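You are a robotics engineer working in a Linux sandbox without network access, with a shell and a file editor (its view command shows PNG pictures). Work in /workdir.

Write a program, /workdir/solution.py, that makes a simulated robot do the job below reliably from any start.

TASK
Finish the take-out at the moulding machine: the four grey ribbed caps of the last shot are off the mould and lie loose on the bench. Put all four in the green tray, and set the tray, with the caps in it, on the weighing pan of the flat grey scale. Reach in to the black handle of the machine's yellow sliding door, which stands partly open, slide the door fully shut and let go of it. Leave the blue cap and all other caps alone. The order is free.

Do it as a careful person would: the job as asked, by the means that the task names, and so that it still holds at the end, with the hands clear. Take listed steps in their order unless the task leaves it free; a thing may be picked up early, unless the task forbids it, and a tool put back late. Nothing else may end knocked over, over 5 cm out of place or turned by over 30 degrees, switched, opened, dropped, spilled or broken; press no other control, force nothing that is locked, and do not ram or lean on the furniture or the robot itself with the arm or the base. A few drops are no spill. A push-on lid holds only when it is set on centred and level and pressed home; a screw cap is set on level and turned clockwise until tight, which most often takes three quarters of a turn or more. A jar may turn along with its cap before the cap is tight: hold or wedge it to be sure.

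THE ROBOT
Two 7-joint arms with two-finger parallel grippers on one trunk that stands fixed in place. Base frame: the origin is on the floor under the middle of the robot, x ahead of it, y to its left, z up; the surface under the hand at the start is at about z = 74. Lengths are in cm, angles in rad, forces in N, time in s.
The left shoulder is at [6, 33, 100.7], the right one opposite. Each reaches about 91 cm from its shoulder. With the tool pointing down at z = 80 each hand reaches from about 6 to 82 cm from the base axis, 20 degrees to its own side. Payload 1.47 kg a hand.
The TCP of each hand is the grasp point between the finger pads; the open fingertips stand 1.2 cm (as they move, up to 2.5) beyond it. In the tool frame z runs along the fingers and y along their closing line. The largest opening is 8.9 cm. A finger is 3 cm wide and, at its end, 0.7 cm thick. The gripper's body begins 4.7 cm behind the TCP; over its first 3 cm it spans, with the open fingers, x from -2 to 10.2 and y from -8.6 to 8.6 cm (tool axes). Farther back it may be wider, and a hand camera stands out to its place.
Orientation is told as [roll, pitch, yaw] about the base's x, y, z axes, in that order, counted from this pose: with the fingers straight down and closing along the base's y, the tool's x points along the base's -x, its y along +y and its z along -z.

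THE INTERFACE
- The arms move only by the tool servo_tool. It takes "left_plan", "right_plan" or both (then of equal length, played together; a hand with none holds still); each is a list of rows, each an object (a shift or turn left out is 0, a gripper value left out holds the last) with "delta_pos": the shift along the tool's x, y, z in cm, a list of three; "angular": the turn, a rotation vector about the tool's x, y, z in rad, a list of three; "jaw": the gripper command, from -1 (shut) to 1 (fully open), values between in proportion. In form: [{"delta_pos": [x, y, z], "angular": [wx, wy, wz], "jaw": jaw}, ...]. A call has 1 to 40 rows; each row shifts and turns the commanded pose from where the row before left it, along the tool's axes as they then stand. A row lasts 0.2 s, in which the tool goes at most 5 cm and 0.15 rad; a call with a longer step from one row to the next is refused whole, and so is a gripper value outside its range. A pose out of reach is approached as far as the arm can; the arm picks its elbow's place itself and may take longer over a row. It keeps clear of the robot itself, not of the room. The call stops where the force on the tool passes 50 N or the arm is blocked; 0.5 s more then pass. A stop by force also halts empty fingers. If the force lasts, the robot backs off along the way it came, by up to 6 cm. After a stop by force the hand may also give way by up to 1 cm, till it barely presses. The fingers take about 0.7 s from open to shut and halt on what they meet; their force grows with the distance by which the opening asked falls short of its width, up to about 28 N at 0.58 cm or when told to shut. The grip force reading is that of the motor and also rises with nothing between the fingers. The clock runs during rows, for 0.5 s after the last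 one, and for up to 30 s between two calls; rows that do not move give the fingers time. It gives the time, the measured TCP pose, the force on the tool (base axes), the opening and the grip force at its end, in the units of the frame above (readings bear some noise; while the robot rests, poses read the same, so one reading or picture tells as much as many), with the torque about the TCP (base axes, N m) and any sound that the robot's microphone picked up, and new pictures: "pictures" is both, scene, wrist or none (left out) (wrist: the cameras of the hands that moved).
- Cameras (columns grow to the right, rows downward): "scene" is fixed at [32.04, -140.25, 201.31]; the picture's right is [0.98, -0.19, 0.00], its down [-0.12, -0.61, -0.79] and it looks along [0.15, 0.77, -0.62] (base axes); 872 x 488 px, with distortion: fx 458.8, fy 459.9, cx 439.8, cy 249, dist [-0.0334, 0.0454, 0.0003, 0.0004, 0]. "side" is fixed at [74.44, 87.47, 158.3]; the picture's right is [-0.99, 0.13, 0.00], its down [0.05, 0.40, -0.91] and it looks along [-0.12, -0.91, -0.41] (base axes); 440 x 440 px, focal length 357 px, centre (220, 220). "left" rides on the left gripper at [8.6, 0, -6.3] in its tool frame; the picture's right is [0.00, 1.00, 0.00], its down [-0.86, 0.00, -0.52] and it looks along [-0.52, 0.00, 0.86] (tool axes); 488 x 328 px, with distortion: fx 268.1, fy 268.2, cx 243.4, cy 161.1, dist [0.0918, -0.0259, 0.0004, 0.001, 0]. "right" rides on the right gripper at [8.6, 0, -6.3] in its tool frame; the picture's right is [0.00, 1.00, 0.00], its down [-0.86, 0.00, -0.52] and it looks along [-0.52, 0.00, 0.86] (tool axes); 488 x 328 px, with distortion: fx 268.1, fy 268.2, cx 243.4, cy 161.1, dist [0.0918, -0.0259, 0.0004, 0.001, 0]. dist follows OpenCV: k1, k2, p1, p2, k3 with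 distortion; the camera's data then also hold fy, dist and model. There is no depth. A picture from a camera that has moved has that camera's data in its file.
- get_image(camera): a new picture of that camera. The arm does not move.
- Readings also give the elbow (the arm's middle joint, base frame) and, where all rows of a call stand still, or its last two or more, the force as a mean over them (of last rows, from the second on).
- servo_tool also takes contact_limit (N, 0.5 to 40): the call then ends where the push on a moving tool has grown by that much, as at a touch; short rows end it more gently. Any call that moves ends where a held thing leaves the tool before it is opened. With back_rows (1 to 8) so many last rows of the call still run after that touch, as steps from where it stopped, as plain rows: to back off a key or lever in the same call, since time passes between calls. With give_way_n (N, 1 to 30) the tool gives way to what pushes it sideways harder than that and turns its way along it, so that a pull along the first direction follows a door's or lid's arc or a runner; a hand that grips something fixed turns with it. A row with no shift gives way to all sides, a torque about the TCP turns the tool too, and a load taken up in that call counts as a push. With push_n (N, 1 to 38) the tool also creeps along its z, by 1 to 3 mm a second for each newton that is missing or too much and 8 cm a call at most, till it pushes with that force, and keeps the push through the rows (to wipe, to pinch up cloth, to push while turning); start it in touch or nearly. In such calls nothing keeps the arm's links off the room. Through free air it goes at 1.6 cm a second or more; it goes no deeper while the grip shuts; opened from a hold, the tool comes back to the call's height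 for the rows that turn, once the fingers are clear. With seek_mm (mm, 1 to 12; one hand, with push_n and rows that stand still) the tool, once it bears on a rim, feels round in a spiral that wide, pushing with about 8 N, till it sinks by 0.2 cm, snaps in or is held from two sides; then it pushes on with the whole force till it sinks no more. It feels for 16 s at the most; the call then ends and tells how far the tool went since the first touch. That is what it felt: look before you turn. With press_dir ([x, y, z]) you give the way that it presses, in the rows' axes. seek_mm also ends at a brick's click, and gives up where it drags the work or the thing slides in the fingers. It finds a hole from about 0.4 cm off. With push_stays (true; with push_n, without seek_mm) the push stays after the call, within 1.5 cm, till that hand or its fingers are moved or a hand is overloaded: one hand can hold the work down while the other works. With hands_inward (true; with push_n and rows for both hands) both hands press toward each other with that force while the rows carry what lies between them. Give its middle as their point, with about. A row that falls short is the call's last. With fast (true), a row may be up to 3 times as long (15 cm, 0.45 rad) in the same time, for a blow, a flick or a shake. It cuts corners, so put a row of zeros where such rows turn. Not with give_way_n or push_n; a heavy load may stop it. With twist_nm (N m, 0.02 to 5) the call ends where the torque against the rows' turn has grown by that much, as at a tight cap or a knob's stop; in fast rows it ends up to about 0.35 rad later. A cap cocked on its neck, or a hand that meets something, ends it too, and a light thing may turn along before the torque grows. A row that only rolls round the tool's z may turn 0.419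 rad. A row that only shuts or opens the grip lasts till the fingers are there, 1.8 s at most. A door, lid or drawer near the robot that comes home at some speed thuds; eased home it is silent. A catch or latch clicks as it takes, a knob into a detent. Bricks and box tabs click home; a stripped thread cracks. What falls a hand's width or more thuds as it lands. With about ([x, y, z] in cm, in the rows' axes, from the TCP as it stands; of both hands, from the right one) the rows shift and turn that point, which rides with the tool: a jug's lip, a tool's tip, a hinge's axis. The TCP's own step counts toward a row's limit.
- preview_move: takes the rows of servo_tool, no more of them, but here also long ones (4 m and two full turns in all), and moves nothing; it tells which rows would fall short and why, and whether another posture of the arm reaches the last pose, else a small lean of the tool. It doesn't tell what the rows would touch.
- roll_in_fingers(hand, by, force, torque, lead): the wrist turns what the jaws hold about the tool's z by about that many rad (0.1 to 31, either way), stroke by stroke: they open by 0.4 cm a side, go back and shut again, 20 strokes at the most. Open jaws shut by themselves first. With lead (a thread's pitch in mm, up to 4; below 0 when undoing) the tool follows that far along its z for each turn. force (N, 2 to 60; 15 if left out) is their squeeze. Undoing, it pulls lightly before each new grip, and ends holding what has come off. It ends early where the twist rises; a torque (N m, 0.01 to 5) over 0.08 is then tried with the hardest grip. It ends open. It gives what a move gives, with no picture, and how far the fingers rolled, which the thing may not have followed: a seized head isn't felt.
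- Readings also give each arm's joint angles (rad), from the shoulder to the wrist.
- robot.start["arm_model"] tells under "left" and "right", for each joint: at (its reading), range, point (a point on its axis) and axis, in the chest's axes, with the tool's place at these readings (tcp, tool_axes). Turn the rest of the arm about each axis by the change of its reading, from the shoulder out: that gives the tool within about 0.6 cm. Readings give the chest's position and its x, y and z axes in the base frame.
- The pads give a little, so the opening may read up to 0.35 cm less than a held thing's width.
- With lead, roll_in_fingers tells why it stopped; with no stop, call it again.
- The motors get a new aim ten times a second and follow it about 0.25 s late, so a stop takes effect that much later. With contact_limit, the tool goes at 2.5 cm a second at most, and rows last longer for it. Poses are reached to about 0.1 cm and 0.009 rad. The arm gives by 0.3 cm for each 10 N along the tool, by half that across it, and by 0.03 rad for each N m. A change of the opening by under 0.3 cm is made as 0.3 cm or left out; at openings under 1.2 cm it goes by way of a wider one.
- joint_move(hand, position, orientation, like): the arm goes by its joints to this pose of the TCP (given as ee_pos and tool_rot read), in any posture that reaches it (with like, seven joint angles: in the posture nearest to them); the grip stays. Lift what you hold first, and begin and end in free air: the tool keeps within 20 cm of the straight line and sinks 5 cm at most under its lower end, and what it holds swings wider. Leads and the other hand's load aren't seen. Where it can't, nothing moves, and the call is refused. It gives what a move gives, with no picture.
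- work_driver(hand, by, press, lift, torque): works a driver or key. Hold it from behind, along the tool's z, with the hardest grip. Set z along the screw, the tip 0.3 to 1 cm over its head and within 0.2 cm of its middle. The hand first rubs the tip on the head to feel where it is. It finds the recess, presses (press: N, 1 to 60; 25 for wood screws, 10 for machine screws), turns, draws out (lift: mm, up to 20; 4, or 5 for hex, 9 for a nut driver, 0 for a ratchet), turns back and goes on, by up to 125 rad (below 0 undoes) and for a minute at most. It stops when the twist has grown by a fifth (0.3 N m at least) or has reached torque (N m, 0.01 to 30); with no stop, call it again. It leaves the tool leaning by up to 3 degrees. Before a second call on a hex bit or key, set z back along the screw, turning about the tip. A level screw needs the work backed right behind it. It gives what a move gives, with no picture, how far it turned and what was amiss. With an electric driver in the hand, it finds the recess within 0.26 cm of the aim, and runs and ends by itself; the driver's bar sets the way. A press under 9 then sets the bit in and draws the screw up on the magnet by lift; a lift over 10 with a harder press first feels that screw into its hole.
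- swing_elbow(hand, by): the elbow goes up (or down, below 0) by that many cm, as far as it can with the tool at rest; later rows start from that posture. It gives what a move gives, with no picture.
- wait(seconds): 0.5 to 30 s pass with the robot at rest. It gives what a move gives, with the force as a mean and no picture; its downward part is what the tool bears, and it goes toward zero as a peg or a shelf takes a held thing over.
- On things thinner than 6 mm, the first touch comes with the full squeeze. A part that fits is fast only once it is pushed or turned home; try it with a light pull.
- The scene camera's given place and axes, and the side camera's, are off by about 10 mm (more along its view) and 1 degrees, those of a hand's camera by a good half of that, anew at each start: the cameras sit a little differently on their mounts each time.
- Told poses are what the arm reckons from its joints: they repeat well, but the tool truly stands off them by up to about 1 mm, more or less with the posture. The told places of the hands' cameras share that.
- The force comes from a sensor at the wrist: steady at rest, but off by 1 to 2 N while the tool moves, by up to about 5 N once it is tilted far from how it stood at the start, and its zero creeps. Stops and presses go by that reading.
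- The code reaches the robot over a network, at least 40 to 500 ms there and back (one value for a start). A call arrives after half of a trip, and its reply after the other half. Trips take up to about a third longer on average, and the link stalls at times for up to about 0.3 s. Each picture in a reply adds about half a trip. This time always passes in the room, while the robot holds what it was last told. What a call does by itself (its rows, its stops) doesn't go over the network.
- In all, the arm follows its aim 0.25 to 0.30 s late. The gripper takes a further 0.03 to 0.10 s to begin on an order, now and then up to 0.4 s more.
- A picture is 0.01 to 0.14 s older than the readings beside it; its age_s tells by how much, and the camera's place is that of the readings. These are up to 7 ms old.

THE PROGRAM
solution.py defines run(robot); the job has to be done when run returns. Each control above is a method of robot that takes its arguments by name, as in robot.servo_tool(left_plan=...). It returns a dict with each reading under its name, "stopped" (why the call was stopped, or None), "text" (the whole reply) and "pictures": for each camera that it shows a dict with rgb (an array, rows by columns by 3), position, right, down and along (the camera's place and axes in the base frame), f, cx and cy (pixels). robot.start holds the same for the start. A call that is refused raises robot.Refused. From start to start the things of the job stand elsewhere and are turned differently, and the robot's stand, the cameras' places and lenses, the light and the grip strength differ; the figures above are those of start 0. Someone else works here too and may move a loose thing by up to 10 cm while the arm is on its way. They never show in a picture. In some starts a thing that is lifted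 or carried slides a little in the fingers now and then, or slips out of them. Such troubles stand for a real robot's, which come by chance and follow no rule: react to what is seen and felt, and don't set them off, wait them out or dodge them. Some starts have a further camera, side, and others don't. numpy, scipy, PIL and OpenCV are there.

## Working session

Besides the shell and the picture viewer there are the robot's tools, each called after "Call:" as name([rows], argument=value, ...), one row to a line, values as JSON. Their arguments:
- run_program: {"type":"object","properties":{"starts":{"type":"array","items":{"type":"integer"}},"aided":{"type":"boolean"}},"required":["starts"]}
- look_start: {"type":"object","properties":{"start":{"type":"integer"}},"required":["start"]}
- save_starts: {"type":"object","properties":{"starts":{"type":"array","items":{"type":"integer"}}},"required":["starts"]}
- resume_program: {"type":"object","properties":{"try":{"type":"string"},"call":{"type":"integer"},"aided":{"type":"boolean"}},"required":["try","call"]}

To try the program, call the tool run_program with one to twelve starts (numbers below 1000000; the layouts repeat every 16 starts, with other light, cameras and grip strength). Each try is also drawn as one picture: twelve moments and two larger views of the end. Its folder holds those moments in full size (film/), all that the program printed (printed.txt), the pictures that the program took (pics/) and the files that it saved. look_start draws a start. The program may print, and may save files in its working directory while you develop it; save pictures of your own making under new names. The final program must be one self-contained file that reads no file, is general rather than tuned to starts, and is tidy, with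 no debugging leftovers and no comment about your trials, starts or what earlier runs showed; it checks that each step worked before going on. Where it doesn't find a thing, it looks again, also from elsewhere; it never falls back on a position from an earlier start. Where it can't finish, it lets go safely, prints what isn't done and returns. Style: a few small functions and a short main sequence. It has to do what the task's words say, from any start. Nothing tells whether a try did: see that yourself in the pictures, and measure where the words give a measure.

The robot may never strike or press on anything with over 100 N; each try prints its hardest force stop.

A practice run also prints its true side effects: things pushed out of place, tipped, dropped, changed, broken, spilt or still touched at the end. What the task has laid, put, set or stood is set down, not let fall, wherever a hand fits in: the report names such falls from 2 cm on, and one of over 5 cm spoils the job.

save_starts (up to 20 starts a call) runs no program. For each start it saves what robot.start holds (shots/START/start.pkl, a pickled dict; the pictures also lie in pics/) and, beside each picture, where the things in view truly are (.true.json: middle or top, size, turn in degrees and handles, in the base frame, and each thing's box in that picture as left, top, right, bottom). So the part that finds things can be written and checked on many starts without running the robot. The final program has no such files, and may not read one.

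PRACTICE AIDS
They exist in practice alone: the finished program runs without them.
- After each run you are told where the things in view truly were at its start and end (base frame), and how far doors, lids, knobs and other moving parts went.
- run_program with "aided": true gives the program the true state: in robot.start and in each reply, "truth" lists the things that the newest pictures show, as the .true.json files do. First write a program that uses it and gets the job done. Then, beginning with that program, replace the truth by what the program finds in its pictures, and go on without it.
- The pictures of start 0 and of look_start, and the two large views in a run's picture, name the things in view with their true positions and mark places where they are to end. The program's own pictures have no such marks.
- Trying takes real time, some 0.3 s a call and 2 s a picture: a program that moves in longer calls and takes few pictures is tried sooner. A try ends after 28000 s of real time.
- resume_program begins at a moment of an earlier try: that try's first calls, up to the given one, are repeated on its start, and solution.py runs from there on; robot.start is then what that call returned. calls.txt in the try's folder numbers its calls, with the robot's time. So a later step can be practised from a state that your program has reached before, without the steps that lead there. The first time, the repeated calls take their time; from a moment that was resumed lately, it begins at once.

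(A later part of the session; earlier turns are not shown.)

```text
start 11: the program ran to its end; ended at 70 s after 47 calls; force stops 0; side effects: none; picture: runs/008_start11/film.png
truly, at the start (base frame, cm): moulded cap from the upper near mould core middle [31.1, 61.6, 75.3], turned 54.0 degrees; green cap tray middle [52.8, 45.1, 75.7], turned -88.0 degrees; moulded cap from the upper far mould core middle [26.9, 29.6, 75.3], turned -50.0 degrees; moulded cap from the lower near mould core middle [29.4, -6.3, 75.3], turned 85.0 degrees; moulded cap from the lower far mould core middle [47.6, -11.0, 75.3], turned 26.0 degrees; bench scale pan top [52.8, 3.0, 75.8], turned -90.0 degrees; yellow safety door middle [95.6, 83.6, 151.0], slid to 20.0 (shut 0.0, open 82.0)
truly, at the end (base frame, cm): moulded cap from the upper near mould core middle [31.1, 61.6, 75.3], turned 54.0 degrees; green cap tray middle [52.8, 45.1, 75.7], turned -88.0 degrees; moulded cap from the upper far mould core middle [26.9, 29.6, 75.3], turned -50.0 degrees; moulded cap from the lower near mould core middle [29.4, -6.3, 75.3], turned 85.0 degrees; moulded cap from the lower far mould core middle [47.6, -11.0, 75.3], turned 26.0 degrees; bench scale pan top [52.8, 3.0, 75.8], turned -90.0 degrees; yellow safety door middle [95.6, 83.6, 151.0], slid to 20.0 (shut 0.0, open 82.0)
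truly, parts that move: yellow safety door slides from 0 (shut) to 820 (open) mm: 200 at the start, 200 to 200 on the way, 200 at the end; left bench drawer slides from 0 (shut) to 360 (open) mm: 0 at the start, 0 to 0 on the way, 0 at the end; bench scale tare button slides from 0 (shut) to 2 (open) mm: -0 at the start, -0 to -0 on the way, -0 at the end; right bench drawer slides from 0 (shut) to 360 (open) mm: 0 at the start, 0 to 0 on the way, 0 at the end; mould open key slides from 0 (shut) to 2 (open) mm: -0 at the start, -0 to -0 on the way, -0 at the end; nozzle in key slides from 0 (shut) to 2 (open) mm: -0 at the start, -0 to -0 on the way, -0 at the end; semi-auto key slides from 0 (shut) to 2 (open) mm: -0 at the start, -0 to -0 on the way, -0 at the end; lube key slides from 0 (shut) to 2 (open) mm: -0 at the start, -0 to -0 on the way, -0 at the end
ight [ 38.87 -48.02 122.15   3.14   0.55] [0.03, -0.761, -0.347, 2.096, -0.093, 1.241, -0.288] 8.87 10.0 None 237.0
right [ 38.87 -48.03 122.15   3.14   0.55] [0.028, -0.761, -0.347, 2.098, -0.093, 1.241, -0.286] 0.0 12.0 None 244.2
left [ 38.94  13.96 122.11   3.14   0.55] [0.157, -0.66, 0.34, 2.042, -0.042, 1.239, 0.482] 0.0 14.4 None 249.9
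left [ 38.89  14.   122.13   3.14   0.55] [0.157, -0.661, 0.339, 2.044, -0.042, 1.239, 0.482] 8.87 16.4 None 253.7
left [ 38.89  47.98 122.14   3.14   0.54] [0.016, -0.752, -0.342, 2.093, -0.08, 1.246, -0.295] 8.87 19.4 None 260.2
right [ 38.9  -14.05 122.16   3.14   0.55] [0.152, -0.663, 0.34, 2.044, -0.035, 1.239, 0.476] 0.0 22.0 None 264.0
right [ 38.9  -14.06 122.16   3.14   0.55] [0.152, -0.663, 0.34, 2.044, -0.035, 1.239, 0.476] 8.87 24.8 None 269.5
right [ 38.91 -48.08 122.14   3.14   0.55] [0.01, -0.754, -0.342, 2.096, -0.075, 1.239, -0.302] 8.87 27.0 None 272.9
left [ 44.73  45.12 105.23   3.14   0.54] [-0.792, -0.66, 0.342, 2.52, 0.613, 0.833, -0.791] 8.87 29.7 None 277.1
left [31.14 61.59 82.88  4.   -0.  ] [-1.384, -0.063, 0.536, 2.548, 0.059, 0.649, -0.04] 8.0 33.0 None 282.8
left [ 40.98  53.3  100.02   3.14   0.55] [-0.869, -0.548, 0.201, 2.599, 0.672, 0.744, -1.101] 8.0 36.8 None 289.0
left [26.84 29.59 83.06  3.54 -0.  ] [-0.337, -0.895, 0.663, 3.06, 0.623, 0.965, 0.12] 8.0 40.0 None 293.9
left [ 40.93  37.44 100.14   3.14   0.55] [-0.424, -0.866, 0.258, 2.812, 0.485, 0.686, -0.503] 8.0 42.5 None 298.8
left [29.31 -6.52 83.07  2.56 -0.  ] [-0.993, -0.403, 2.0, 2.236, 0.52, 0.805, 0.077] 8.0 45.8 None 302.6
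left [ 40.88  19.66 100.12   3.14   0.55] [-0.239, -0.888, 0.672, 2.728, 0.517, 0.684, 0.047] 8.0 48.5 None 307.5
left [ 47.46 -11.01  82.82   2.85   0.  ] [-1.7, -0.785, 2.321, 1.583, 0.627, 1.056, 0.155] 8.0 51.4 None 310.9
left [ 41.08  17.03 100.1    3.14   0.54] [-0.211, -0.834, 0.707, 2.686, 0.471, 0.668, 0.145] 8.0 55.0 None 317.1
left [42.66  2.99 98.2   3.14  0.55] [0.62, -0.225, 0.183, 2.381, -0.578, 0.674, 1.206] 8.0 57.9 None 321.1
left [ 50.02  18.04 135.03   3.14   1.57] [-0.36, -0.775, 0.429, 2.34, -0.716, -0.07, 1.012] 8.0 60.4 None 326.2
left [ 49.96  33.94 134.99   3.14   1.57] [0.023, -0.737, -0.058, 2.487, -0.108, -0.18, 0.065] 8.0 64.2 None 331.6
left [ 68.06  30.02 128.98   3.14   1.57] [-0.312, -0.061, 0.414, 2.1, 0.218, -0.482, -0.171] 8.0 66.3 None 336.7
left [ 68.03  41.74 129.04   3.14   1.57] [-0.377, 0.0, 0.038, 1.998, -0.702, -0.541, 0.634] 8.0 68.9 None 340.7
can True

start 12: the program ran to its end; ended at 70 s after 47 calls; force stops 0; side effects: none; picture: runs/008_start12/film.png
truly, at the start (base frame, cm): moulded cap from the upper near mould core middle [27.8, -5.2, 75.3], turned -80.0 degrees; green cap tray middle [54.8, -2.2, 75.7], turned -52.0 degrees; moulded cap from the upper far mould core middle [43.5, -25.6, 75.3], turned -97.0 degrees; moulded cap from the lower near mould core middle [28.1, -41.6, 75.3], turned 98.0 degrees; moulded cap from the lower far mould core middle [39.5, -70.8, 75.3], turned -104.0 degrees; bench scale pan top [52.8, -57.0, 75.8], turned -90.0 degrees; yellow safety door middle [95.6, 23.6, 151.0], slid to 20.0 (shut 0.0, open 82.0)
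truly, at the end (base frame, cm): moulded cap from the upper near mould core middle [27.8, -5.2, 75.3], turned -80.0 degrees; green cap tray middle [54.8, -2.2, 75.7], turned -52.0 degrees; moulded cap from the upper far mould core middle [43.5, -25.6, 75.3], turned -97.0 degrees; moulded cap from the lower near mould core middle [28.1, -41.6, 75.3], turned 98.0 degrees; moulded cap from the lower far mould core middle [39.5, -70.8, 75.3], turned -104.0 degrees; bench scale pan top [52.8, -57.0, 75.8], turned -90.0 degrees; yellow safety door middle [95.6, 23.6, 151.0], slid to 20.0 (shut 0.0, open 82.0)
truly, parts that move: yellow safety door slides from 0 (shut) to 820 (open) mm: 200 at the start, 200 to 200 on the way, 200 at the end; left bench drawer slides from 0 (shut) to 360 (open) mm: 0 at the start, 0 to 0 on the way, 0 at the end; bench scale tare button slides from 0 (shut) to 2 (open) mm: -0 at the start, -0 to -0 on the way, -0 at the end; right bench drawer slides from 0 (shut) to 360 (open) mm: 0 at the start, 0 to 0 on the way, 0 at the end; mould open key slides from 0 (shut) to 2 (open) mm: -0 at the start, -0 to -0 on the way, -0 at the end; nozzle in key slides from 0 (shut) to 2 (open) mm: -0 at the start, -0 to -0 on the way, -0 at the end; semi-auto key slides from 0 (shut) to 2 (open) mm: -0 at the start, -0 to -0 on the way, -0 at the end; lube key slides from 0 (shut) to 2 (open) mm: -0 at the start, -0 to -0 on the way, -0 at the end
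54, -0.738, -0.309, 2.094, -0.031, 1.241, -0.34] 8.88 9.7 None 101.9
right [ 38.89 -48.03 122.2    3.14   0.54] [-0.054, -0.738, -0.309, 2.093, -0.031, 1.243, -0.34] 0.0 11.8 None 105.9
left [ 38.88  13.9  122.17   3.15   0.54] [0.147, -0.656, 0.347, 2.033, -0.035, 1.248, 0.485] 0.0 14.3 None 112.3
left [ 38.93  14.03 122.18   3.14   0.54] [0.148, -0.658, 0.342, 2.037, -0.033, 1.244, 0.475] 8.88 16.2 None 116.1
left [ 39.04  48.   122.2    3.14   0.54] [0.012, -0.747, -0.34, 2.089, -0.075, 1.244, -0.298] 8.88 19.2 None 121.4
right [ 38.91 -14.06 122.2    3.14   0.54] [0.15, -0.661, 0.34, 2.039, -0.033, 1.244, 0.475] 0.0 21.8 None 126.1
right [ 38.92 -13.98 122.11   3.14   0.54] [0.148, -0.66, 0.344, 2.04, -0.033, 1.243, 0.476] 8.88 24.5 None 130.7
right [ 38.99 -47.93 122.22   3.14   0.54] [0.016, -0.749, -0.339, 2.089, -0.08, 1.246, -0.291] 8.88 27.5 None 136.4
right [ 46.71  -2.28 105.18   3.14   0.55] [0.333, -0.199, 0.41, 2.159, -0.407, 0.794, 0.983] 8.88 30.7 None 140.3
right [27.72 -5.13 83.09  3.98 -0.  ] [0.656, -0.15, 0.257, 2.641, 0.066, 0.649, 0.021] 7.96 33.8 None 146.8
right [ 40.87  -3.76 100.02   3.14   0.55] [0.257, -0.368, 0.539, 2.426, -0.316, 0.665, 1.021] 7.96 37.5 None 152.7
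right [ 43.45 -25.69  83.15   3.58  -0.  ] [0.291, -0.058, -0.098, 2.541, -0.01, 0.66, -0.234] 7.96 39.9 None 157.3
right [ 40.96 -13.81 100.1    3.14   0.54] [0.225, -0.614, 0.372, 2.648, -0.138, 0.618, 0.675] 7.96 43.0 None 161.8
right [ 28.   -41.6   83.01   3.24   0.  ] [-0.047, -0.668, -0.417, 3.011, -0.356, 0.785, -0.22] 7.96 45.7 None 166.3
right [ 40.99 -21.68 100.12   3.14   0.55] [0.232, -0.754, 0.155, 2.768, -0.15, 0.616, 0.471] 7.96 48.4 None 170.8
right [ 39.36 -70.87  82.97   2.3   -0.  ] [-0.332, 0.349, -0.543, 2.073, 0.253, 0.785, -0.19] 7.96 52.6 None 177.3
right [ 40.9  -36.33 100.1    3.14   0.55] [0.056, -0.869, -0.182, 2.838, -0.154, 0.621, 0.003] 7.96 55.5 None 182.3
right [ 42.74 -56.95  98.18   3.14   0.54] [-0.948, -0.377, 0.244, 2.51, 0.71, 0.689, -1.19] 7.96 57.8 None 186.7
right [ 50.05 -17.99 134.96   3.14   1.57] [-0.377, -0.784, 0.45, 2.346, -0.661, -0.072, 0.974] 7.96 62.3 None 193.1
right [ 49.99 -33.98 134.95   3.14   1.57] [0.054, -0.733, 0.005, 2.48, 0.312, -0.188, -0.307] 7.96 65.4 None 200.2
right [ 68.03 -30.21 129.04   3.14   1.57] [0.15, -0.058, -0.03, 2.096, 0.262, -0.482, -0.229] 7.96 67.5 None 204.3
right [ 67.96 -18.42 128.88   3.14   1.57] [0.309, 0.094, 0.211, 1.843, 1.009, -0.632, -0.93] 7.96 69.2 None 209.3
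can True

start 3: the program ran to its end; ended at 64 s after 47 calls; force stops 0; side effects: none; picture: runs/008_start3/film.png
truly, at the start (base frame, cm): moulded cap from the upper near mould core middle [35.0, 7.5, 75.3], turned -142.0 degrees; green cap tray middle [45.1, -14.4, 75.7], turned 178.0 degrees; moulded cap from the upper far mould core middle [23.0, -15.3, 75.3], turned -94.0 degrees; moulded cap from the lower near mould core middle [47.3, -38.3, 75.3], turned -54.0 degrees; moulded cap from the lower far mould core middle [27.5, -47.7, 75.3], turned -171.0 degrees; bench scale pan top [52.8, -52.0, 75.8], turned -90.0 degrees; yellow safety door middle [95.6, 28.6, 151.0], slid to 20.0 (shut 0.0, open 82.0)
truly, at the end (base frame, cm): moulded cap from the upper near mould core middle [35.0, 7.5, 75.3], turned -142.0 degrees; green cap tray middle [45.1, -14.4, 75.7], turned 178.0 degrees; moulded cap from the upper far mould core middle [23.0, -15.3, 75.3], turned -94.0 degrees; moulded cap from the lower near mould core middle [47.3, -38.3, 75.3], turned -54.0 degrees; moulded cap from the lower far mould core middle [27.5, -47.7, 75.3], turned -171.0 degrees; bench scale pan top [52.8, -52.0, 75.8], turned -90.0 degrees; yellow safety door middle [95.6, 28.6, 151.0], slid to 20.0 (shut 0.0, open 82.0)
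truly, parts that move: yellow safety door slides from 0 (shut) to 820 (open) mm: 200 at the start, 200 to 200 on the way, 200 at the end; left bench drawer slides from 0 (shut) to 360 (open) mm: 0 at the start, 0 to 0 on the way, 0 at the end; bench scale tare button slides from 0 (shut) to 2 (open) mm: -0 at the start, -0 to -0 on the way, -0 at the end; right bench drawer slides from 0 (shut) to 360 (open) mm: 0 at the start, 0 to 0 on the way, 0 at the end; mould open key slides from 0 (shut) to 2 (open) mm: -0 at the start, -0 to -0 on the way, -0 at the end; nozzle in key slides from 0 (shut) to 2 (open) mm: -0 at the start, -0 to -0 on the way, -0 at the end; semi-auto key slides from 0 (shut) to 2 (open) mm: -0 at the start, -0 to -0 on the way, -0 at the end; lube key slides from 0 (shut) to 2 (open) mm: -0 at the start, -0 to -0 on the way, -0 at the end
0.028, 1.239, -0.342] 8.88 9.0 None 167.6
right [ 38.94 -48.   122.16   3.14   0.55] [-0.063, -0.738, -0.302, 2.096, -0.028, 1.237, -0.344] 0.0 10.8 None 171.3
left [ 38.94  13.95 122.18   3.15   0.54] [0.15, -0.654, 0.344, 2.033, -0.038, 1.25, 0.487] 0.0 13.3 None 177.9
left [ 38.9   14.02 122.16   3.15   0.55] [0.152, -0.66, 0.342, 2.04, -0.037, 1.243, 0.485] 8.88 15.2 None 181.7
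left [ 38.96  47.98 122.15   3.14   0.55] [0.014, -0.756, -0.34, 2.096, -0.08, 1.239, -0.295] 8.88 18.1 None 187.7
right [ 38.95 -13.92 122.12   3.14   0.54] [0.148, -0.656, 0.347, 2.035, -0.038, 1.246, 0.483] 0.0 20.1 None 192.1
right [ 38.92 -13.96 122.1    3.14   0.54] [0.15, -0.66, 0.342, 2.04, -0.035, 1.241, 0.482] 8.88 22.0 None 195.5
right [ 38.82 -48.1  122.07   3.14   0.54] [0.01, -0.754, -0.342, 2.094, -0.077, 1.244, -0.3] 8.88 24.2 None 199.4
right [ 36.97 -14.34 105.18   3.14   0.55] [1.206, -0.798, -0.351, 2.557, -0.77, 1.105, 1.185] 8.88 26.8 None 204.0
right [35.15  7.49 83.03  3.83 -0.  ] [1.583, 0.358, -0.665, 2.094, 0.311, 0.789, 0.037] 7.95 29.7 None 209.1
right [ 40.85  -3.54 100.09   3.14   0.55] [1.525, -0.374, -0.613, 2.372, -0.853, 0.895, 1.407] 7.95 32.4 None 214.2
right [ 22.92 -15.34  83.1    3.58  -0.  ] [1.531, -0.789, -0.859, 2.944, -0.737, 0.932, 0.901] 7.95 34.8 None 217.0
right [ 40.96 -14.9  100.16   3.14   0.54] [1.314, -0.724, -0.6, 2.592, -0.962, 0.969, 1.255] 7.95 37.0 None 221.9
right [ 47.21 -38.36  82.94   2.95   0.  ] [1.543, -0.646, -1.634, 2.365, -0.846, 0.932, 0.682] 7.95 39.4 None 225.1
right [ 40.86 -26.29 100.26   3.14   0.55] [0.998, -1.016, -0.616, 2.74, -0.979, 0.993, 0.944] 7.95 41.5 None 228.4
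right [ 2.759e+01 -4.764e+01  8.292e+01  2.820e+00 -1.000e-02] [0.515, -1.143, -1.208, 2.84, -1.093, 1.271, 0.539] 7.95 44.7 None 233.6
right [ 40.85 -31.17 100.12   3.14   0.55] [0.911, -1.133, -0.689, 2.761, -1.012, 1.026, 0.805] 7.95 48.0 None 239.0
right [ 42.75 -52.02  98.11   3.14   0.54] [-0.812, -0.494, 0.229, 2.615, 0.688, 0.653, -1.061] 7.95 51.9 None 246.0
right [ 49.95 -17.87 134.98   3.14   1.57] [-0.379, -0.787, 0.456, 2.351, -0.634, -0.077, 0.951] 7.95 55.5 None 251.5
right [ 50.01 -33.96 134.97   3.14   1.57] [0.038, -0.735, -0.026, 2.489, 0.098, -0.187, -0.117] 7.95 58.4 None 257.5
right [ 67.98 -25.27 128.95   3.14   1.57] [-0.504, -0.021, 0.799, 2.026, 0.627, -0.52, -0.546] 7.95 61.3 None 262.2
right [ 67.96 -13.19 129.04   3.14   1.57] [-0.124, 0.291, 0.901, 1.648, 1.105, -0.845, -1.232] 7.95 63.1 None 267.1
can True

start 16: the program ran to its end; ended at 71 s after 48 calls; force stops 0; side effects: none; picture: runs/008_start16/film.png
truly, at the start (base frame, cm): moulded cap from the upper near mould core middle [21.4, -24.4, 75.3], turned -103.0 degrees; green cap tray middle [65.3, -9.1, 75.7], turned 171.0 degrees; moulded cap from the upper far mould core middle [33.0, -46.6, 75.3], turned -151.0 degrees; moulded cap from the lower near mould core middle [39.1, -23.7, 75.3], turned 122.0 degrees; moulded cap from the lower far mould core middle [26.8, -63.6, 75.3], turned -29.0 degrees; bench scale pan top [52.8, -57.0, 75.8], turned -90.0 degrees; yellow safety door middle [95.6, 23.6, 151.0], slid to 20.0 (shut 0.0, open 82.0)
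truly, at the end (base frame, cm): moulded cap from the upper near mould core middle [21.4, -24.4, 75.3], turned -103.0 degrees; green cap tray middle [65.3, -9.1, 75.7], turned 171.0 degrees; moulded cap from the upper far mould core middle [33.0, -46.6, 75.3], turned -151.0 degrees; moulded cap from the lower near mould core middle [39.1, -23.7, 75.3], turned 122.0 degrees; moulded cap from the lower far mould core middle [26.8, -63.6, 75.3], turned -29.0 degrees; bench scale pan top [52.8, -57.0, 75.8], turned -90.0 degrees; yellow safety door middle [95.6, 23.6, 151.0], slid to 20.0 (shut 0.0, open 82.0)
truly, parts that move: yellow safety door slides from 0 (shut) to 820 (open) mm: 200 at the start, 200 to 200 on the way, 200 at the end; bench scale tare button slides from 0 (shut) to 2 (open) mm: -0 at the start, -0 to -0 on the way, -0 at the end; mould open key slides from 0 (shut) to 2 (open) mm: -0 at the start, -0 to -0 on the way, -0 at the end; nozzle in key slides from 0 (shut) to 2 (open) mm: -0 at the start, -0 to -0 on the way, -0 at the end; semi-auto key slides from 0 (shut) to 2 (open) mm: -0 at the start, -0 to -0 on the way, -0 at the end; lube key slides from 0 (shut) to 2 (open) mm: -0 at the start, -0 to -0 on the way, -0 at the end; cycle start key slides from 0 (shut) to 2 (open) mm: -0 at the start, -0 to -0 on the way, -0 at the end; temperature minus key slides from 0 (shut) to 2 (open) mm: -0 at the start, -0 to -0 on the way, -0 at the end
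 -0.305, 2.094, -0.026, 1.241, -0.342] 8.88 9.1 None 232.4
right [ 38.91 -47.99 122.15   3.15   0.55] [-0.059, -0.738, -0.305, 2.094, -0.026, 1.241, -0.344] 0.0 11.1 None 237.5
left [ 38.92  13.93 122.16   3.14   0.55] [0.155, -0.66, 0.342, 2.04, -0.04, 1.241, 0.48] 0.0 13.5 None 245.3
left [ 38.94  14.01 122.13   3.14   0.55] [0.155, -0.66, 0.34, 2.04, -0.038, 1.241, 0.478] 8.88 15.5 None 249.7
left [ 38.98  47.95 122.22   3.14   0.55] [0.009, -0.75, -0.335, 2.093, -0.079, 1.243, -0.297] 8.88 18.5 None 255.2
right [ 38.88 -13.94 122.14   3.14   0.55] [0.147, -0.661, 0.346, 2.042, -0.031, 1.241, 0.48] 0.0 20.6 None 259.7
right [ 38.92 -14.   122.15   3.14   0.55] [0.147, -0.663, 0.342, 2.042, -0.031, 1.241, 0.476] 8.88 22.6 None 263.6
right [ 38.97 -47.95 122.15   3.14   0.55] [0.014, -0.752, -0.34, 2.094, -0.079, 1.241, -0.295] 8.88 25.6 None 268.1
right [ 57.19  -9.2  105.18   3.14   0.55] [0.216, -0.042, 0.286, 2.03, -0.384, 0.705, 0.744] 8.88 28.5 None 272.4
right [ 21.38 -24.44  82.86   3.34  -0.25] [0.375, -0.658, 0.073, 3.004, 0.122, 1.042, 0.157] 8.0 32.4 None 278.5
right [ 40.91 -16.76 100.26   3.14   0.55] [0.168, -0.691, 0.358, 2.704, -0.047, 0.611, 0.539] 8.0 35.8 None 284.6
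right [ 33.12 -46.47  83.13   2.81   0.  ] [-0.195, -0.34, -0.29, 2.808, -0.155, 0.663, -0.014] 8.0 39.2 None 288.8
right [ 40.85 -27.95 100.03   3.14   0.55] [0.105, -0.846, 0.08, 2.831, -0.056, 0.616, 0.211] 8.0 42.4 None 294.6
right [ 39.11 -23.65  83.09   3.02   0.  ] [0.12, -0.18, 0.161, 2.674, 0.049, 0.644, 0.358] 8.0 45.2 None 297.9
right [ 41.   -16.44 100.16   3.14   0.54] [0.178, -0.677, 0.354, 2.695, -0.061, 0.611, 0.557] 8.0 48.2 None 302.9
right [ 2.684e+01 -6.353e+01  8.298e+01  2.890e+00  1.000e-02] [-0.19, -0.131, -0.796, 2.588, -0.148, 0.649, -0.611] 8.0 52.4 None 307.9
right [ 40.91 -36.41  99.98   3.14   0.54] [0.045, -0.862, -0.173, 2.836, -0.134, 0.623, -0.014] 8.0 56.0 None 313.9
right [ 42.72 -57.02  98.16   3.14   0.55] [-0.941, -0.379, 0.237, 2.513, 0.714, 0.684, -1.19] 8.0 59.0 None 317.2
right [ 49.94 -17.97 135.06   3.14   1.57] [-0.37, -0.784, 0.443, 2.344, -0.675, -0.07, 0.977] 8.0 62.8 None 324.3
right [ 49.99 -33.99 135.     3.14   1.58] [0.049, -0.735, -0.01, 2.485, 0.211, -0.19, -0.216] 8.0 65.9 None 330.2
right [ 68.01 -30.14 129.     3.14   1.57] [0.038, -0.058, 0.079, 2.1, 0.253, -0.483, -0.223] 8.0 68.0 None 334.9
right [ 67.98 -18.04 128.95   3.14   1.57] [0.213, 0.101, 0.319, 1.836, 1.009, -0.641, -0.942] 8.0 70.0 None 338.5
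can True

start 24: the program ran to its end; ended at 66 s after 48 calls; force stops 0; side effects: none; picture: runs/008_start24/film.png
truly, at the start (base frame, cm): moulded cap from the upper near mould core middle [26.6, 48.8, 75.3], turned 161.0 degrees; green cap tray middle [51.4, 40.2, 75.7], turned -105.0 degrees; moulded cap from the upper far mould core middle [23.0, 26.8, 75.3], turned 168.0 degrees; moulded cap from the lower near mould core middle [26.4, 17.1, 75.3], turned -49.0 degrees; moulded cap from the lower far mould core middle [21.4, -11.6, 75.3], turned -102.0 degrees; bench scale pan top [52.8, 3.0, 75.8], turned -90.0 degrees; yellow safety door middle [95.6, 83.6, 151.0], slid to 20.0 (shut 0.0, open 82.0)
truly, at the end (base frame, cm): moulded cap from the upper near mould core middle [26.6, 48.8, 75.3], turned 161.0 degrees; green cap tray middle [51.4, 40.2, 75.7], turned -105.0 degrees; moulded cap from the upper far mould core middle [23.0, 26.8, 75.3], turned 168.0 degrees; moulded cap from the lower near mould core middle [26.4, 17.1, 75.3], turned -49.0 degrees; moulded cap from the lower far mould core middle [21.4, -11.6, 75.3], turned -102.0 degrees; bench scale pan top [52.8, 3.0, 75.8], turned -90.0 degrees; yellow safety door middle [95.6, 83.6, 151.0], slid to 20.0 (shut 0.0, open 82.0)
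truly, parts that move: yellow safety door slides from 0 (shut) to 820 (open) mm: 200 at the start, 200 to 200 on the way, 200 at the end; left bench drawer slides from 0 (shut) to 360 (open) mm: 0 at the start, 0 to 0 on the way, 0 at the end; right bench drawer slides from 0 (shut) to 360 (open) mm: 0 at the start, 0 to 0 on the way, 0 at the end; bench scale tare button slides from 0 (shut) to 2 (open) mm: -0 at the start, -0 to -0 on the way, -0 at the end; mould open key slides from 0 (shut) to 2 (open) mm: -0 at the start, -0 to -0 on the way, -0 at the end; nozzle in key slides from 0 (shut) to 2 (open) mm: -0 at the start, -0 to -0 on the way, -0 at the end; semi-auto key slides from 0 (shut) to 2 (open) mm: -0 at the start, -0 to -0 on the way, -0 at the end; lube key slides from 0 (shut) to 2 (open) mm: -0 at the start, -0 to -0 on the way, -0 at the end
 -0.745, -0.325, 2.094, -0.058, 1.241, -0.316] 8.89 9.7 None 171.9
right [ 38.94 -47.98 122.17   3.14   0.55] [-0.019, -0.747, -0.323, 2.094, -0.058, 1.241, -0.316] 0.0 11.4 None 177.9
left [ 38.95  14.11 122.15   3.14   0.55] [0.152, -0.663, 0.34, 2.044, -0.037, 1.237, 0.478] 0.0 14.3 None 186.1
left [ 38.98  14.01 122.15   3.14   0.55] [0.15, -0.661, 0.342, 2.042, -0.038, 1.237, 0.48] 8.89 17.0 None 191.1
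left [ 39.    47.98 122.11   3.14   0.54] [0.012, -0.749, -0.339, 2.091, -0.079, 1.244, -0.293] 8.89 19.8 None 197.2
right [ 38.92 -13.94 122.1    3.14   0.55] [0.152, -0.658, 0.344, 2.04, -0.04, 1.243, 0.485] 0.0 21.7 None 200.3
right [ 38.89 -13.96 122.15   3.14   0.55] [0.152, -0.66, 0.342, 2.04, -0.038, 1.243, 0.483] 8.89 23.6 None 204.4
right [ 38.95 -47.97 122.13   3.14   0.54] [0.009, -0.75, -0.337, 2.093, -0.077, 1.244, -0.298] 8.89 26.4 None 211.3
left [ 43.31  40.23 105.18   3.14   0.54] [-0.789, -0.819, 0.428, 2.588, 0.682, 0.899, -0.731] 8.89 29.1 None 214.7
left [26.53 48.66 82.99  3.22  0.  ] [-1.04, -0.56, 0.468, 2.944, 0.36, 0.738, -0.827] 7.94 31.9 None 220.4
left [ 40.96  44.6  100.2    3.14   0.55] [-0.787, -0.778, 0.344, 2.724, 0.717, 0.778, -0.901] 7.94 34.4 None 224.3
left [22.86 26.91 83.01  3.38 -0.25] [-0.565, -0.948, 0.895, 2.955, 0.757, 1.314, -0.141] 7.94 37.0 None 229.6
left [ 40.93  33.71 100.12   3.15   0.54] [-0.654, -1.002, 0.567, 2.786, 0.799, 0.843, -0.607] 7.94 39.6 None 233.7
left [2.642e+01 1.694e+01 8.289e+01 2.330e+00 1.000e-02] [-0.202, -0.813, 1.005, 2.896, 0.848, 0.955, -0.768] 7.94 42.5 None 240.1
left [ 41.    28.74 100.21   3.14   0.54] [-0.586, -1.054, 0.67, 2.768, 0.82, 0.857, -0.459] 7.94 45.3 None 246.3
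left [ 21.46 -11.59  82.89   2.09   0.  ] [-0.663, -0.766, 1.78, 2.149, 0.908, 1.028, -0.438] 7.94 49.2 None 252.2
left [ 41.04  14.15 100.1    3.14   0.54] [-0.511, -1.073, 0.979, 2.59, 0.864, 0.878, -0.079] 7.94 53.1 None 257.7
left [42.69  2.95 98.15  3.14  0.55] [0.635, -0.225, 0.164, 2.382, -0.576, 0.668, 1.206] 7.94 55.6 None 262.3
left [ 49.93  17.93 134.98   3.14   1.57] [-0.367, -0.78, 0.435, 2.342, -0.716, -0.073, 1.019] 7.94 58.0 None 266.5
left [ 50.    33.95 134.98   3.14   1.57] [0.026, -0.735, -0.045, 2.491, -0.035, -0.187, 0.003] 7.94 61.0 None 273.0
left [ 67.99  29.9  128.94   3.14   1.57] [-0.241, -0.061, 0.351, 2.101, 0.236, -0.48, -0.188] 7.94 63.1 None 277.1
left [ 67.93  41.95 129.02   3.14   1.57] [-0.309, -0.002, -0.038, 1.997, -0.719, -0.538, 0.642] 7.94 65.0 None 281.6
can True

start 20: the program ran to its end; ended at 59 s after 47 calls; force stops 0; side effects: none; picture: runs/008_start20/film.png
truly, at the start (base frame, cm): moulded cap from the upper near mould core middle [21.0, -17.7, 75.3], turned 162.0 degrees; green cap tray middle [49.0, -20.0, 75.7], turned -90.0 degrees; moulded cap from the upper far mould core middle [31.0, -29.9, 75.3], turned -116.0 degrees; moulded cap from the lower near mould core middle [29.4, -18.6, 75.3], turned 172.0 degrees; moulded cap from the lower far mould core middle [25.7, -50.9, 75.3], turned -52.0 degrees; bench scale pan top [52.8, -52.0, 75.8], turned -90.0 degrees; yellow safety door middle [95.6, 28.6, 151.0], slid to 20.0 (shut 0.0, open 82.0)
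truly, at the end (base frame, cm): moulded cap from the upper near mould core middle [21.0, -17.7, 75.3], turned 162.0 degrees; green cap tray middle [49.0, -20.0, 75.7], turned -90.0 degrees; moulded cap from the upper far mould core middle [31.0, -29.9, 75.3], turned -116.0 degrees; moulded cap from the lower near mould core middle [29.4, -18.6, 75.3], turned 172.0 degrees; moulded cap from the lower far mould core middle [25.7, -50.9, 75.3], turned -52.0 degrees; bench scale pan top [52.8, -52.0, 75.8], turned -90.0 degrees; yellow safety door middle [95.6, 28.6, 151.0], slid to 20.0 (shut 0.0, open 82.0)
truly, parts that move: yellow safety door slides from 0 (shut) to 820 (open) mm: 200 at the start, 200 to 200 on the way, 200 at the end; bench scale tare button slides from 0 (shut) to 2 (open) mm: -0 at the start, -0 to -0 on the way, -0 at the end; mould open key slides from 0 (shut) to 2 (open) mm: -0 at the start, -0 to -0 on the way, -0 at the end; nozzle in key slides from 0 (shut) to 2 (open) mm: -0 at the start, -0 to -0 on the way, -0 at the end; semi-auto key slides from 0 (shut) to 2 (open) mm: -0 at the start, -0 to -0 on the way, -0 at the end; lube key slides from 0 (shut) to 2 (open) mm: -0 at the start, -0 to -0 on the way, -0 at the end; cycle start key slides from 0 (shut) to 2 (open) mm: -0 at the start, -0 to -0 on the way, -0 at the end; temperature minus key slides from 0 (shut) to 2 (open) mm: -0 at the start, -0 to -0 on the way, -0 at the end
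 2.091, -0.002, 1.243, -0.361] 8.88 8.7 None 167.0
right [ 38.92 -48.01 122.15   3.14   0.54] [-0.096, -0.728, -0.286, 2.093, -0.002, 1.243, -0.361] 0.0 10.2 None 170.4
left [ 38.87  14.   122.11   3.14   0.54] [0.155, -0.663, 0.339, 2.044, -0.035, 1.239, 0.478] 0.0 12.2 None 175.2
left [ 38.89  14.03 122.1    3.14   0.54] [0.154, -0.663, 0.339, 2.044, -0.035, 1.239, 0.478] 8.88 13.7 None 179.4
left [ 38.89  48.03 122.12   3.14   0.54] [0.012, -0.752, -0.34, 2.093, -0.08, 1.246, -0.297] 8.88 15.4 None 184.5
right [ 38.93 -14.06 122.16   3.14   0.54] [0.148, -0.658, 0.34, 2.037, -0.035, 1.246, 0.482] 0.0 17.9 None 188.1
right [ 38.9  -13.97 122.17   3.14   0.54] [0.148, -0.661, 0.344, 2.04, -0.035, 1.243, 0.483] 8.88 20.2 None 192.8
right [ 38.96 -47.96 122.18   3.14   0.54] [0.014, -0.75, -0.34, 2.091, -0.079, 1.246, -0.298] 8.88 22.7 None 196.8
right [ 40.99 -20.04 105.23   3.14   0.55] [0.717, -0.759, -0.201, 2.597, -0.541, 0.876, 0.806] 8.88 25.5 None 200.1
right [ 20.95 -17.82  82.93   3.13   0.  ] [0.946, -0.775, -0.204, 3.089, -0.202, 0.829, 0.949] 7.96 27.6 None 205.6
right [ 40.9  -18.96 100.16   3.14   0.54] [0.668, -0.7, -0.18, 2.709, -0.574, 0.71, 0.867] 7.96 29.8 None 209.5
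right [ 30.97 -29.92  82.99   3.62  -0.  ] [0.716, -0.661, -0.709, 2.943, -0.574, 0.826, 0.063] 7.96 31.7 None 212.0
right [ 40.96 -24.98 100.22   3.14   0.55] [0.588, -0.827, -0.281, 2.773, -0.597, 0.724, 0.707] 7.96 34.0 None 217.0
right [ 29.41 -18.61  82.92   3.61   0.  ] [0.974, -0.478, -0.483, 2.892, -0.342, 0.709, 0.337] 7.96 36.0 None 219.7
right [ 40.93 -19.27 100.15   3.14   0.54] [0.668, -0.702, -0.185, 2.707, -0.578, 0.719, 0.862] 7.96 38.0 None 223.2
right [ 25.88 -50.82  82.95   2.91   0.  ] [0.192, -0.81, -1.047, 2.866, -0.864, 0.965, 0.133] 7.96 41.2 None 228.2
right [ 40.82 -35.56 100.05   3.14   0.54] [0.489, -0.986, -0.552, 2.798, -0.693, 0.777, 0.422] 7.96 44.1 None 233.1
right [ 42.73 -51.98  98.14   3.14   0.54] [-0.812, -0.496, 0.229, 2.615, 0.684, 0.653, -1.059] 7.96 47.3 None 239.7
right [ 50.   -18.02 134.97   3.14   1.57] [-0.379, -0.787, 0.45, 2.347, -0.661, -0.072, 0.977] 7.96 51.3 None 245.7
right [ 50.02 -33.98 134.99   3.14   1.57] [0.019, -0.735, -0.058, 2.485, -0.115, -0.18, 0.075] 7.96 54.6 None 252.7
right [ 68.03 -25.06 129.02   3.14   1.57] [-1.005, -0.059, 1.265, 2.037, 0.564, -0.497, -0.445] 7.96 56.3 None 256.1
right [ 67.9  -13.17 128.96   3.14   1.57] [-0.265, 0.37, 1.121, 1.635, 1.059, -0.923, -1.292] 7.96 58.4 None 261.0
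can True

start 29: the program ran to its end; ended at 69 s after 48 calls; force stops 0; side effects: none; picture: runs/008_start29/film.png
truly, at the start (base frame, cm): moulded cap from the upper near mould core middle [37.6, 13.2, 75.3], turned 35.0 degrees; green cap tray middle [49.0, -15.0, 75.7], turned -90.0 degrees; moulded cap from the upper far mould core middle [29.3, -15.7, 75.3], turned 29.0 degrees; moulded cap from the lower near mould core middle [21.6, -28.2, 75.3], turned -87.0 degrees; moulded cap from the lower far mould core middle [29.5, -53.9, 75.3], turned 172.0 degrees; bench scale pan top [52.8, -47.0, 75.8], turned -90.0 degrees; yellow safety door middle [95.6, 33.6, 151.0], slid to 20.0 (shut 0.0, open 82.0)
truly, at the end (base frame, cm): moulded cap from the upper near mould core middle [37.6, 13.2, 75.3], turned 35.0 degrees; green cap tray middle [49.0, -15.0, 75.7], turned -90.0 degrees; moulded cap from the upper far mould core middle [29.3, -15.7, 75.3], turned 29.0 degrees; moulded cap from the lower near mould core middle [21.6, -28.2, 75.3], turned -87.0 degrees; moulded cap from the lower far mould core middle [29.5, -53.9, 75.3], turned 172.0 degrees; bench scale pan top [52.8, -47.0, 75.8], turned -90.0 degrees; yellow safety door middle [95.6, 33.6, 151.0], slid to 20.0 (shut 0.0, open 82.0)
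truly, parts that move: yellow safety door slides from 0 (shut) to 820 (open) mm: 200 at the start, 200 to 200 on the way, 200 at the end; bench scale tare button slides from 0 (shut) to 2 (open) mm: -0 at the start, -0 to -0 on the way, -0 at the end; mould open key slides from 0 (shut) to 2 (open) mm: -0 at the start, -0 to -0 on the way, -0 at the end; nozzle in key slides from 0 (shut) to 2 (open) mm: -0 at the start, -0 to -0 on the way, -0 at the end; semi-auto key slides from 0 (shut) to 2 (open) mm: -0 at the start, -0 to -0 on the way, -0 at the end; lube key slides from 0 (shut) to 2 (open) mm: -0 at the start, -0 to -0 on the way, -0 at the end; cycle start key slides from 0 (shut) to 2 (open) mm: -0 at the start, -0 to -0 on the way, -0 at the end; temperature minus key slides from 0 (shut) to 2 (open) mm: -0 at the start, -0 to -0 on the way, -0 at the end
.096, -0.073, 1.241, -0.304] 8.88 9.1 None 101.1
right [ 38.92 -47.99 122.14   3.14   0.55] [0.003, -0.752, -0.335, 2.096, -0.073, 1.241, -0.305] 0.0 11.0 None 105.0
left [ 38.92  13.93 122.14   3.14   0.54] [0.148, -0.658, 0.344, 2.039, -0.033, 1.243, 0.482] 0.0 13.4 None 110.6
left [ 38.93  14.   122.15   3.14   0.54] [0.148, -0.661, 0.342, 2.04, -0.031, 1.243, 0.48] 8.88 15.3 None 114.2
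left [ 38.9   48.05 122.09   3.14   0.54] [0.007, -0.75, -0.34, 2.094, -0.073, 1.244, -0.302] 8.88 17.6 None 118.7
right [ 38.91 -14.06 122.15   3.14   0.55] [0.154, -0.661, 0.34, 2.042, -0.04, 1.241, 0.483] 0.0 20.3 None 123.3
right [ 38.92 -13.96 122.13   3.14   0.55] [0.154, -0.66, 0.344, 2.04, -0.04, 1.241, 0.485] 8.85 23.0 None 127.1
right [ 39.   -47.95 122.15   3.14   0.55] [0.012, -0.754, -0.339, 2.096, -0.08, 1.239, -0.297] 8.85 26.0 None 132.7
right [ 40.9  -15.01 105.17   3.14   0.55] [0.693, -0.639, -0.066, 2.532, -0.478, 0.85, 0.88] 8.85 29.1 None 135.9
right [37.49 13.18 83.02  3.86  0.  ] [0.988, 0.454, -0.019, 1.845, 0.017, 0.843, 0.246] 8.04 32.4 None 142.7
right [ 40.96  -0.79 100.25   3.14   0.55] [0.979, -0.227, -0.082, 2.314, -0.639, 0.796, 1.292] 8.04 36.1 None 148.2
right [ 29.13 -15.65  82.91   3.19   0.  ] [1.028, -0.403, -0.428, 2.85, -0.264, 0.679, 0.792] 8.04 38.5 None 152.5
right [ 40.98 -15.33 100.24   3.14   0.54] [0.826, -0.614, -0.22, 2.634, -0.651, 0.756, 1.019] 8.04 40.5 None 156.4
right [ 21.65 -28.16  82.84   3.02  -0.25] [0.712, -0.86, -0.641, 3.035, -0.401, 1.134, 0.651] 8.04 43.4 None 160.0
right [ 40.9  -21.48 100.19   3.14   0.54] [0.75, -0.77, -0.312, 2.724, -0.679, 0.77, 0.874] 8.04 45.9 None 166.3
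right [ 2.976e+01 -5.387e+01  8.287e+01  3.140e+00  1.000e-02] [0.49, -0.784, -1.274, 2.697, -0.939, 0.983, -0.026] 8.04 49.5 None 170.6
right [ 40.82 -34.59 100.1    3.14   0.55] [0.559, -1.009, -0.572, 2.796, -0.756, 0.81, 0.497] 8.04 52.9 None 177.2
right [ 42.72 -46.97  98.13   3.14   0.54] [-0.773, -0.618, 0.325, 2.695, 0.721, 0.653, -0.956] 8.04 56.3 None 181.1
right [ 50.03 -18.09 134.9    3.14   1.57] [-0.384, -0.787, 0.454, 2.351, -0.646, -0.075, 0.96] 8.04 60.5 None 188.9
right [ 49.97 -33.94 135.06   3.14   1.57] [0.038, -0.737, -0.026, 2.485, 0.105, -0.18, -0.119] 8.04 64.3 None 195.3
right [ 68.06 -20.25 129.     3.14   1.57] [-1.372, -0.244, 1.618, 2.0, 0.579, -0.447, -0.276] 8.04 66.8 None 200.7
right [ 67.99  -8.3  128.9    3.14   1.57] [-1.44, -0.712, 1.62, 1.805, 0.815, -0.209, -0.087] 8.04 68.5 None 204.2
can True
```

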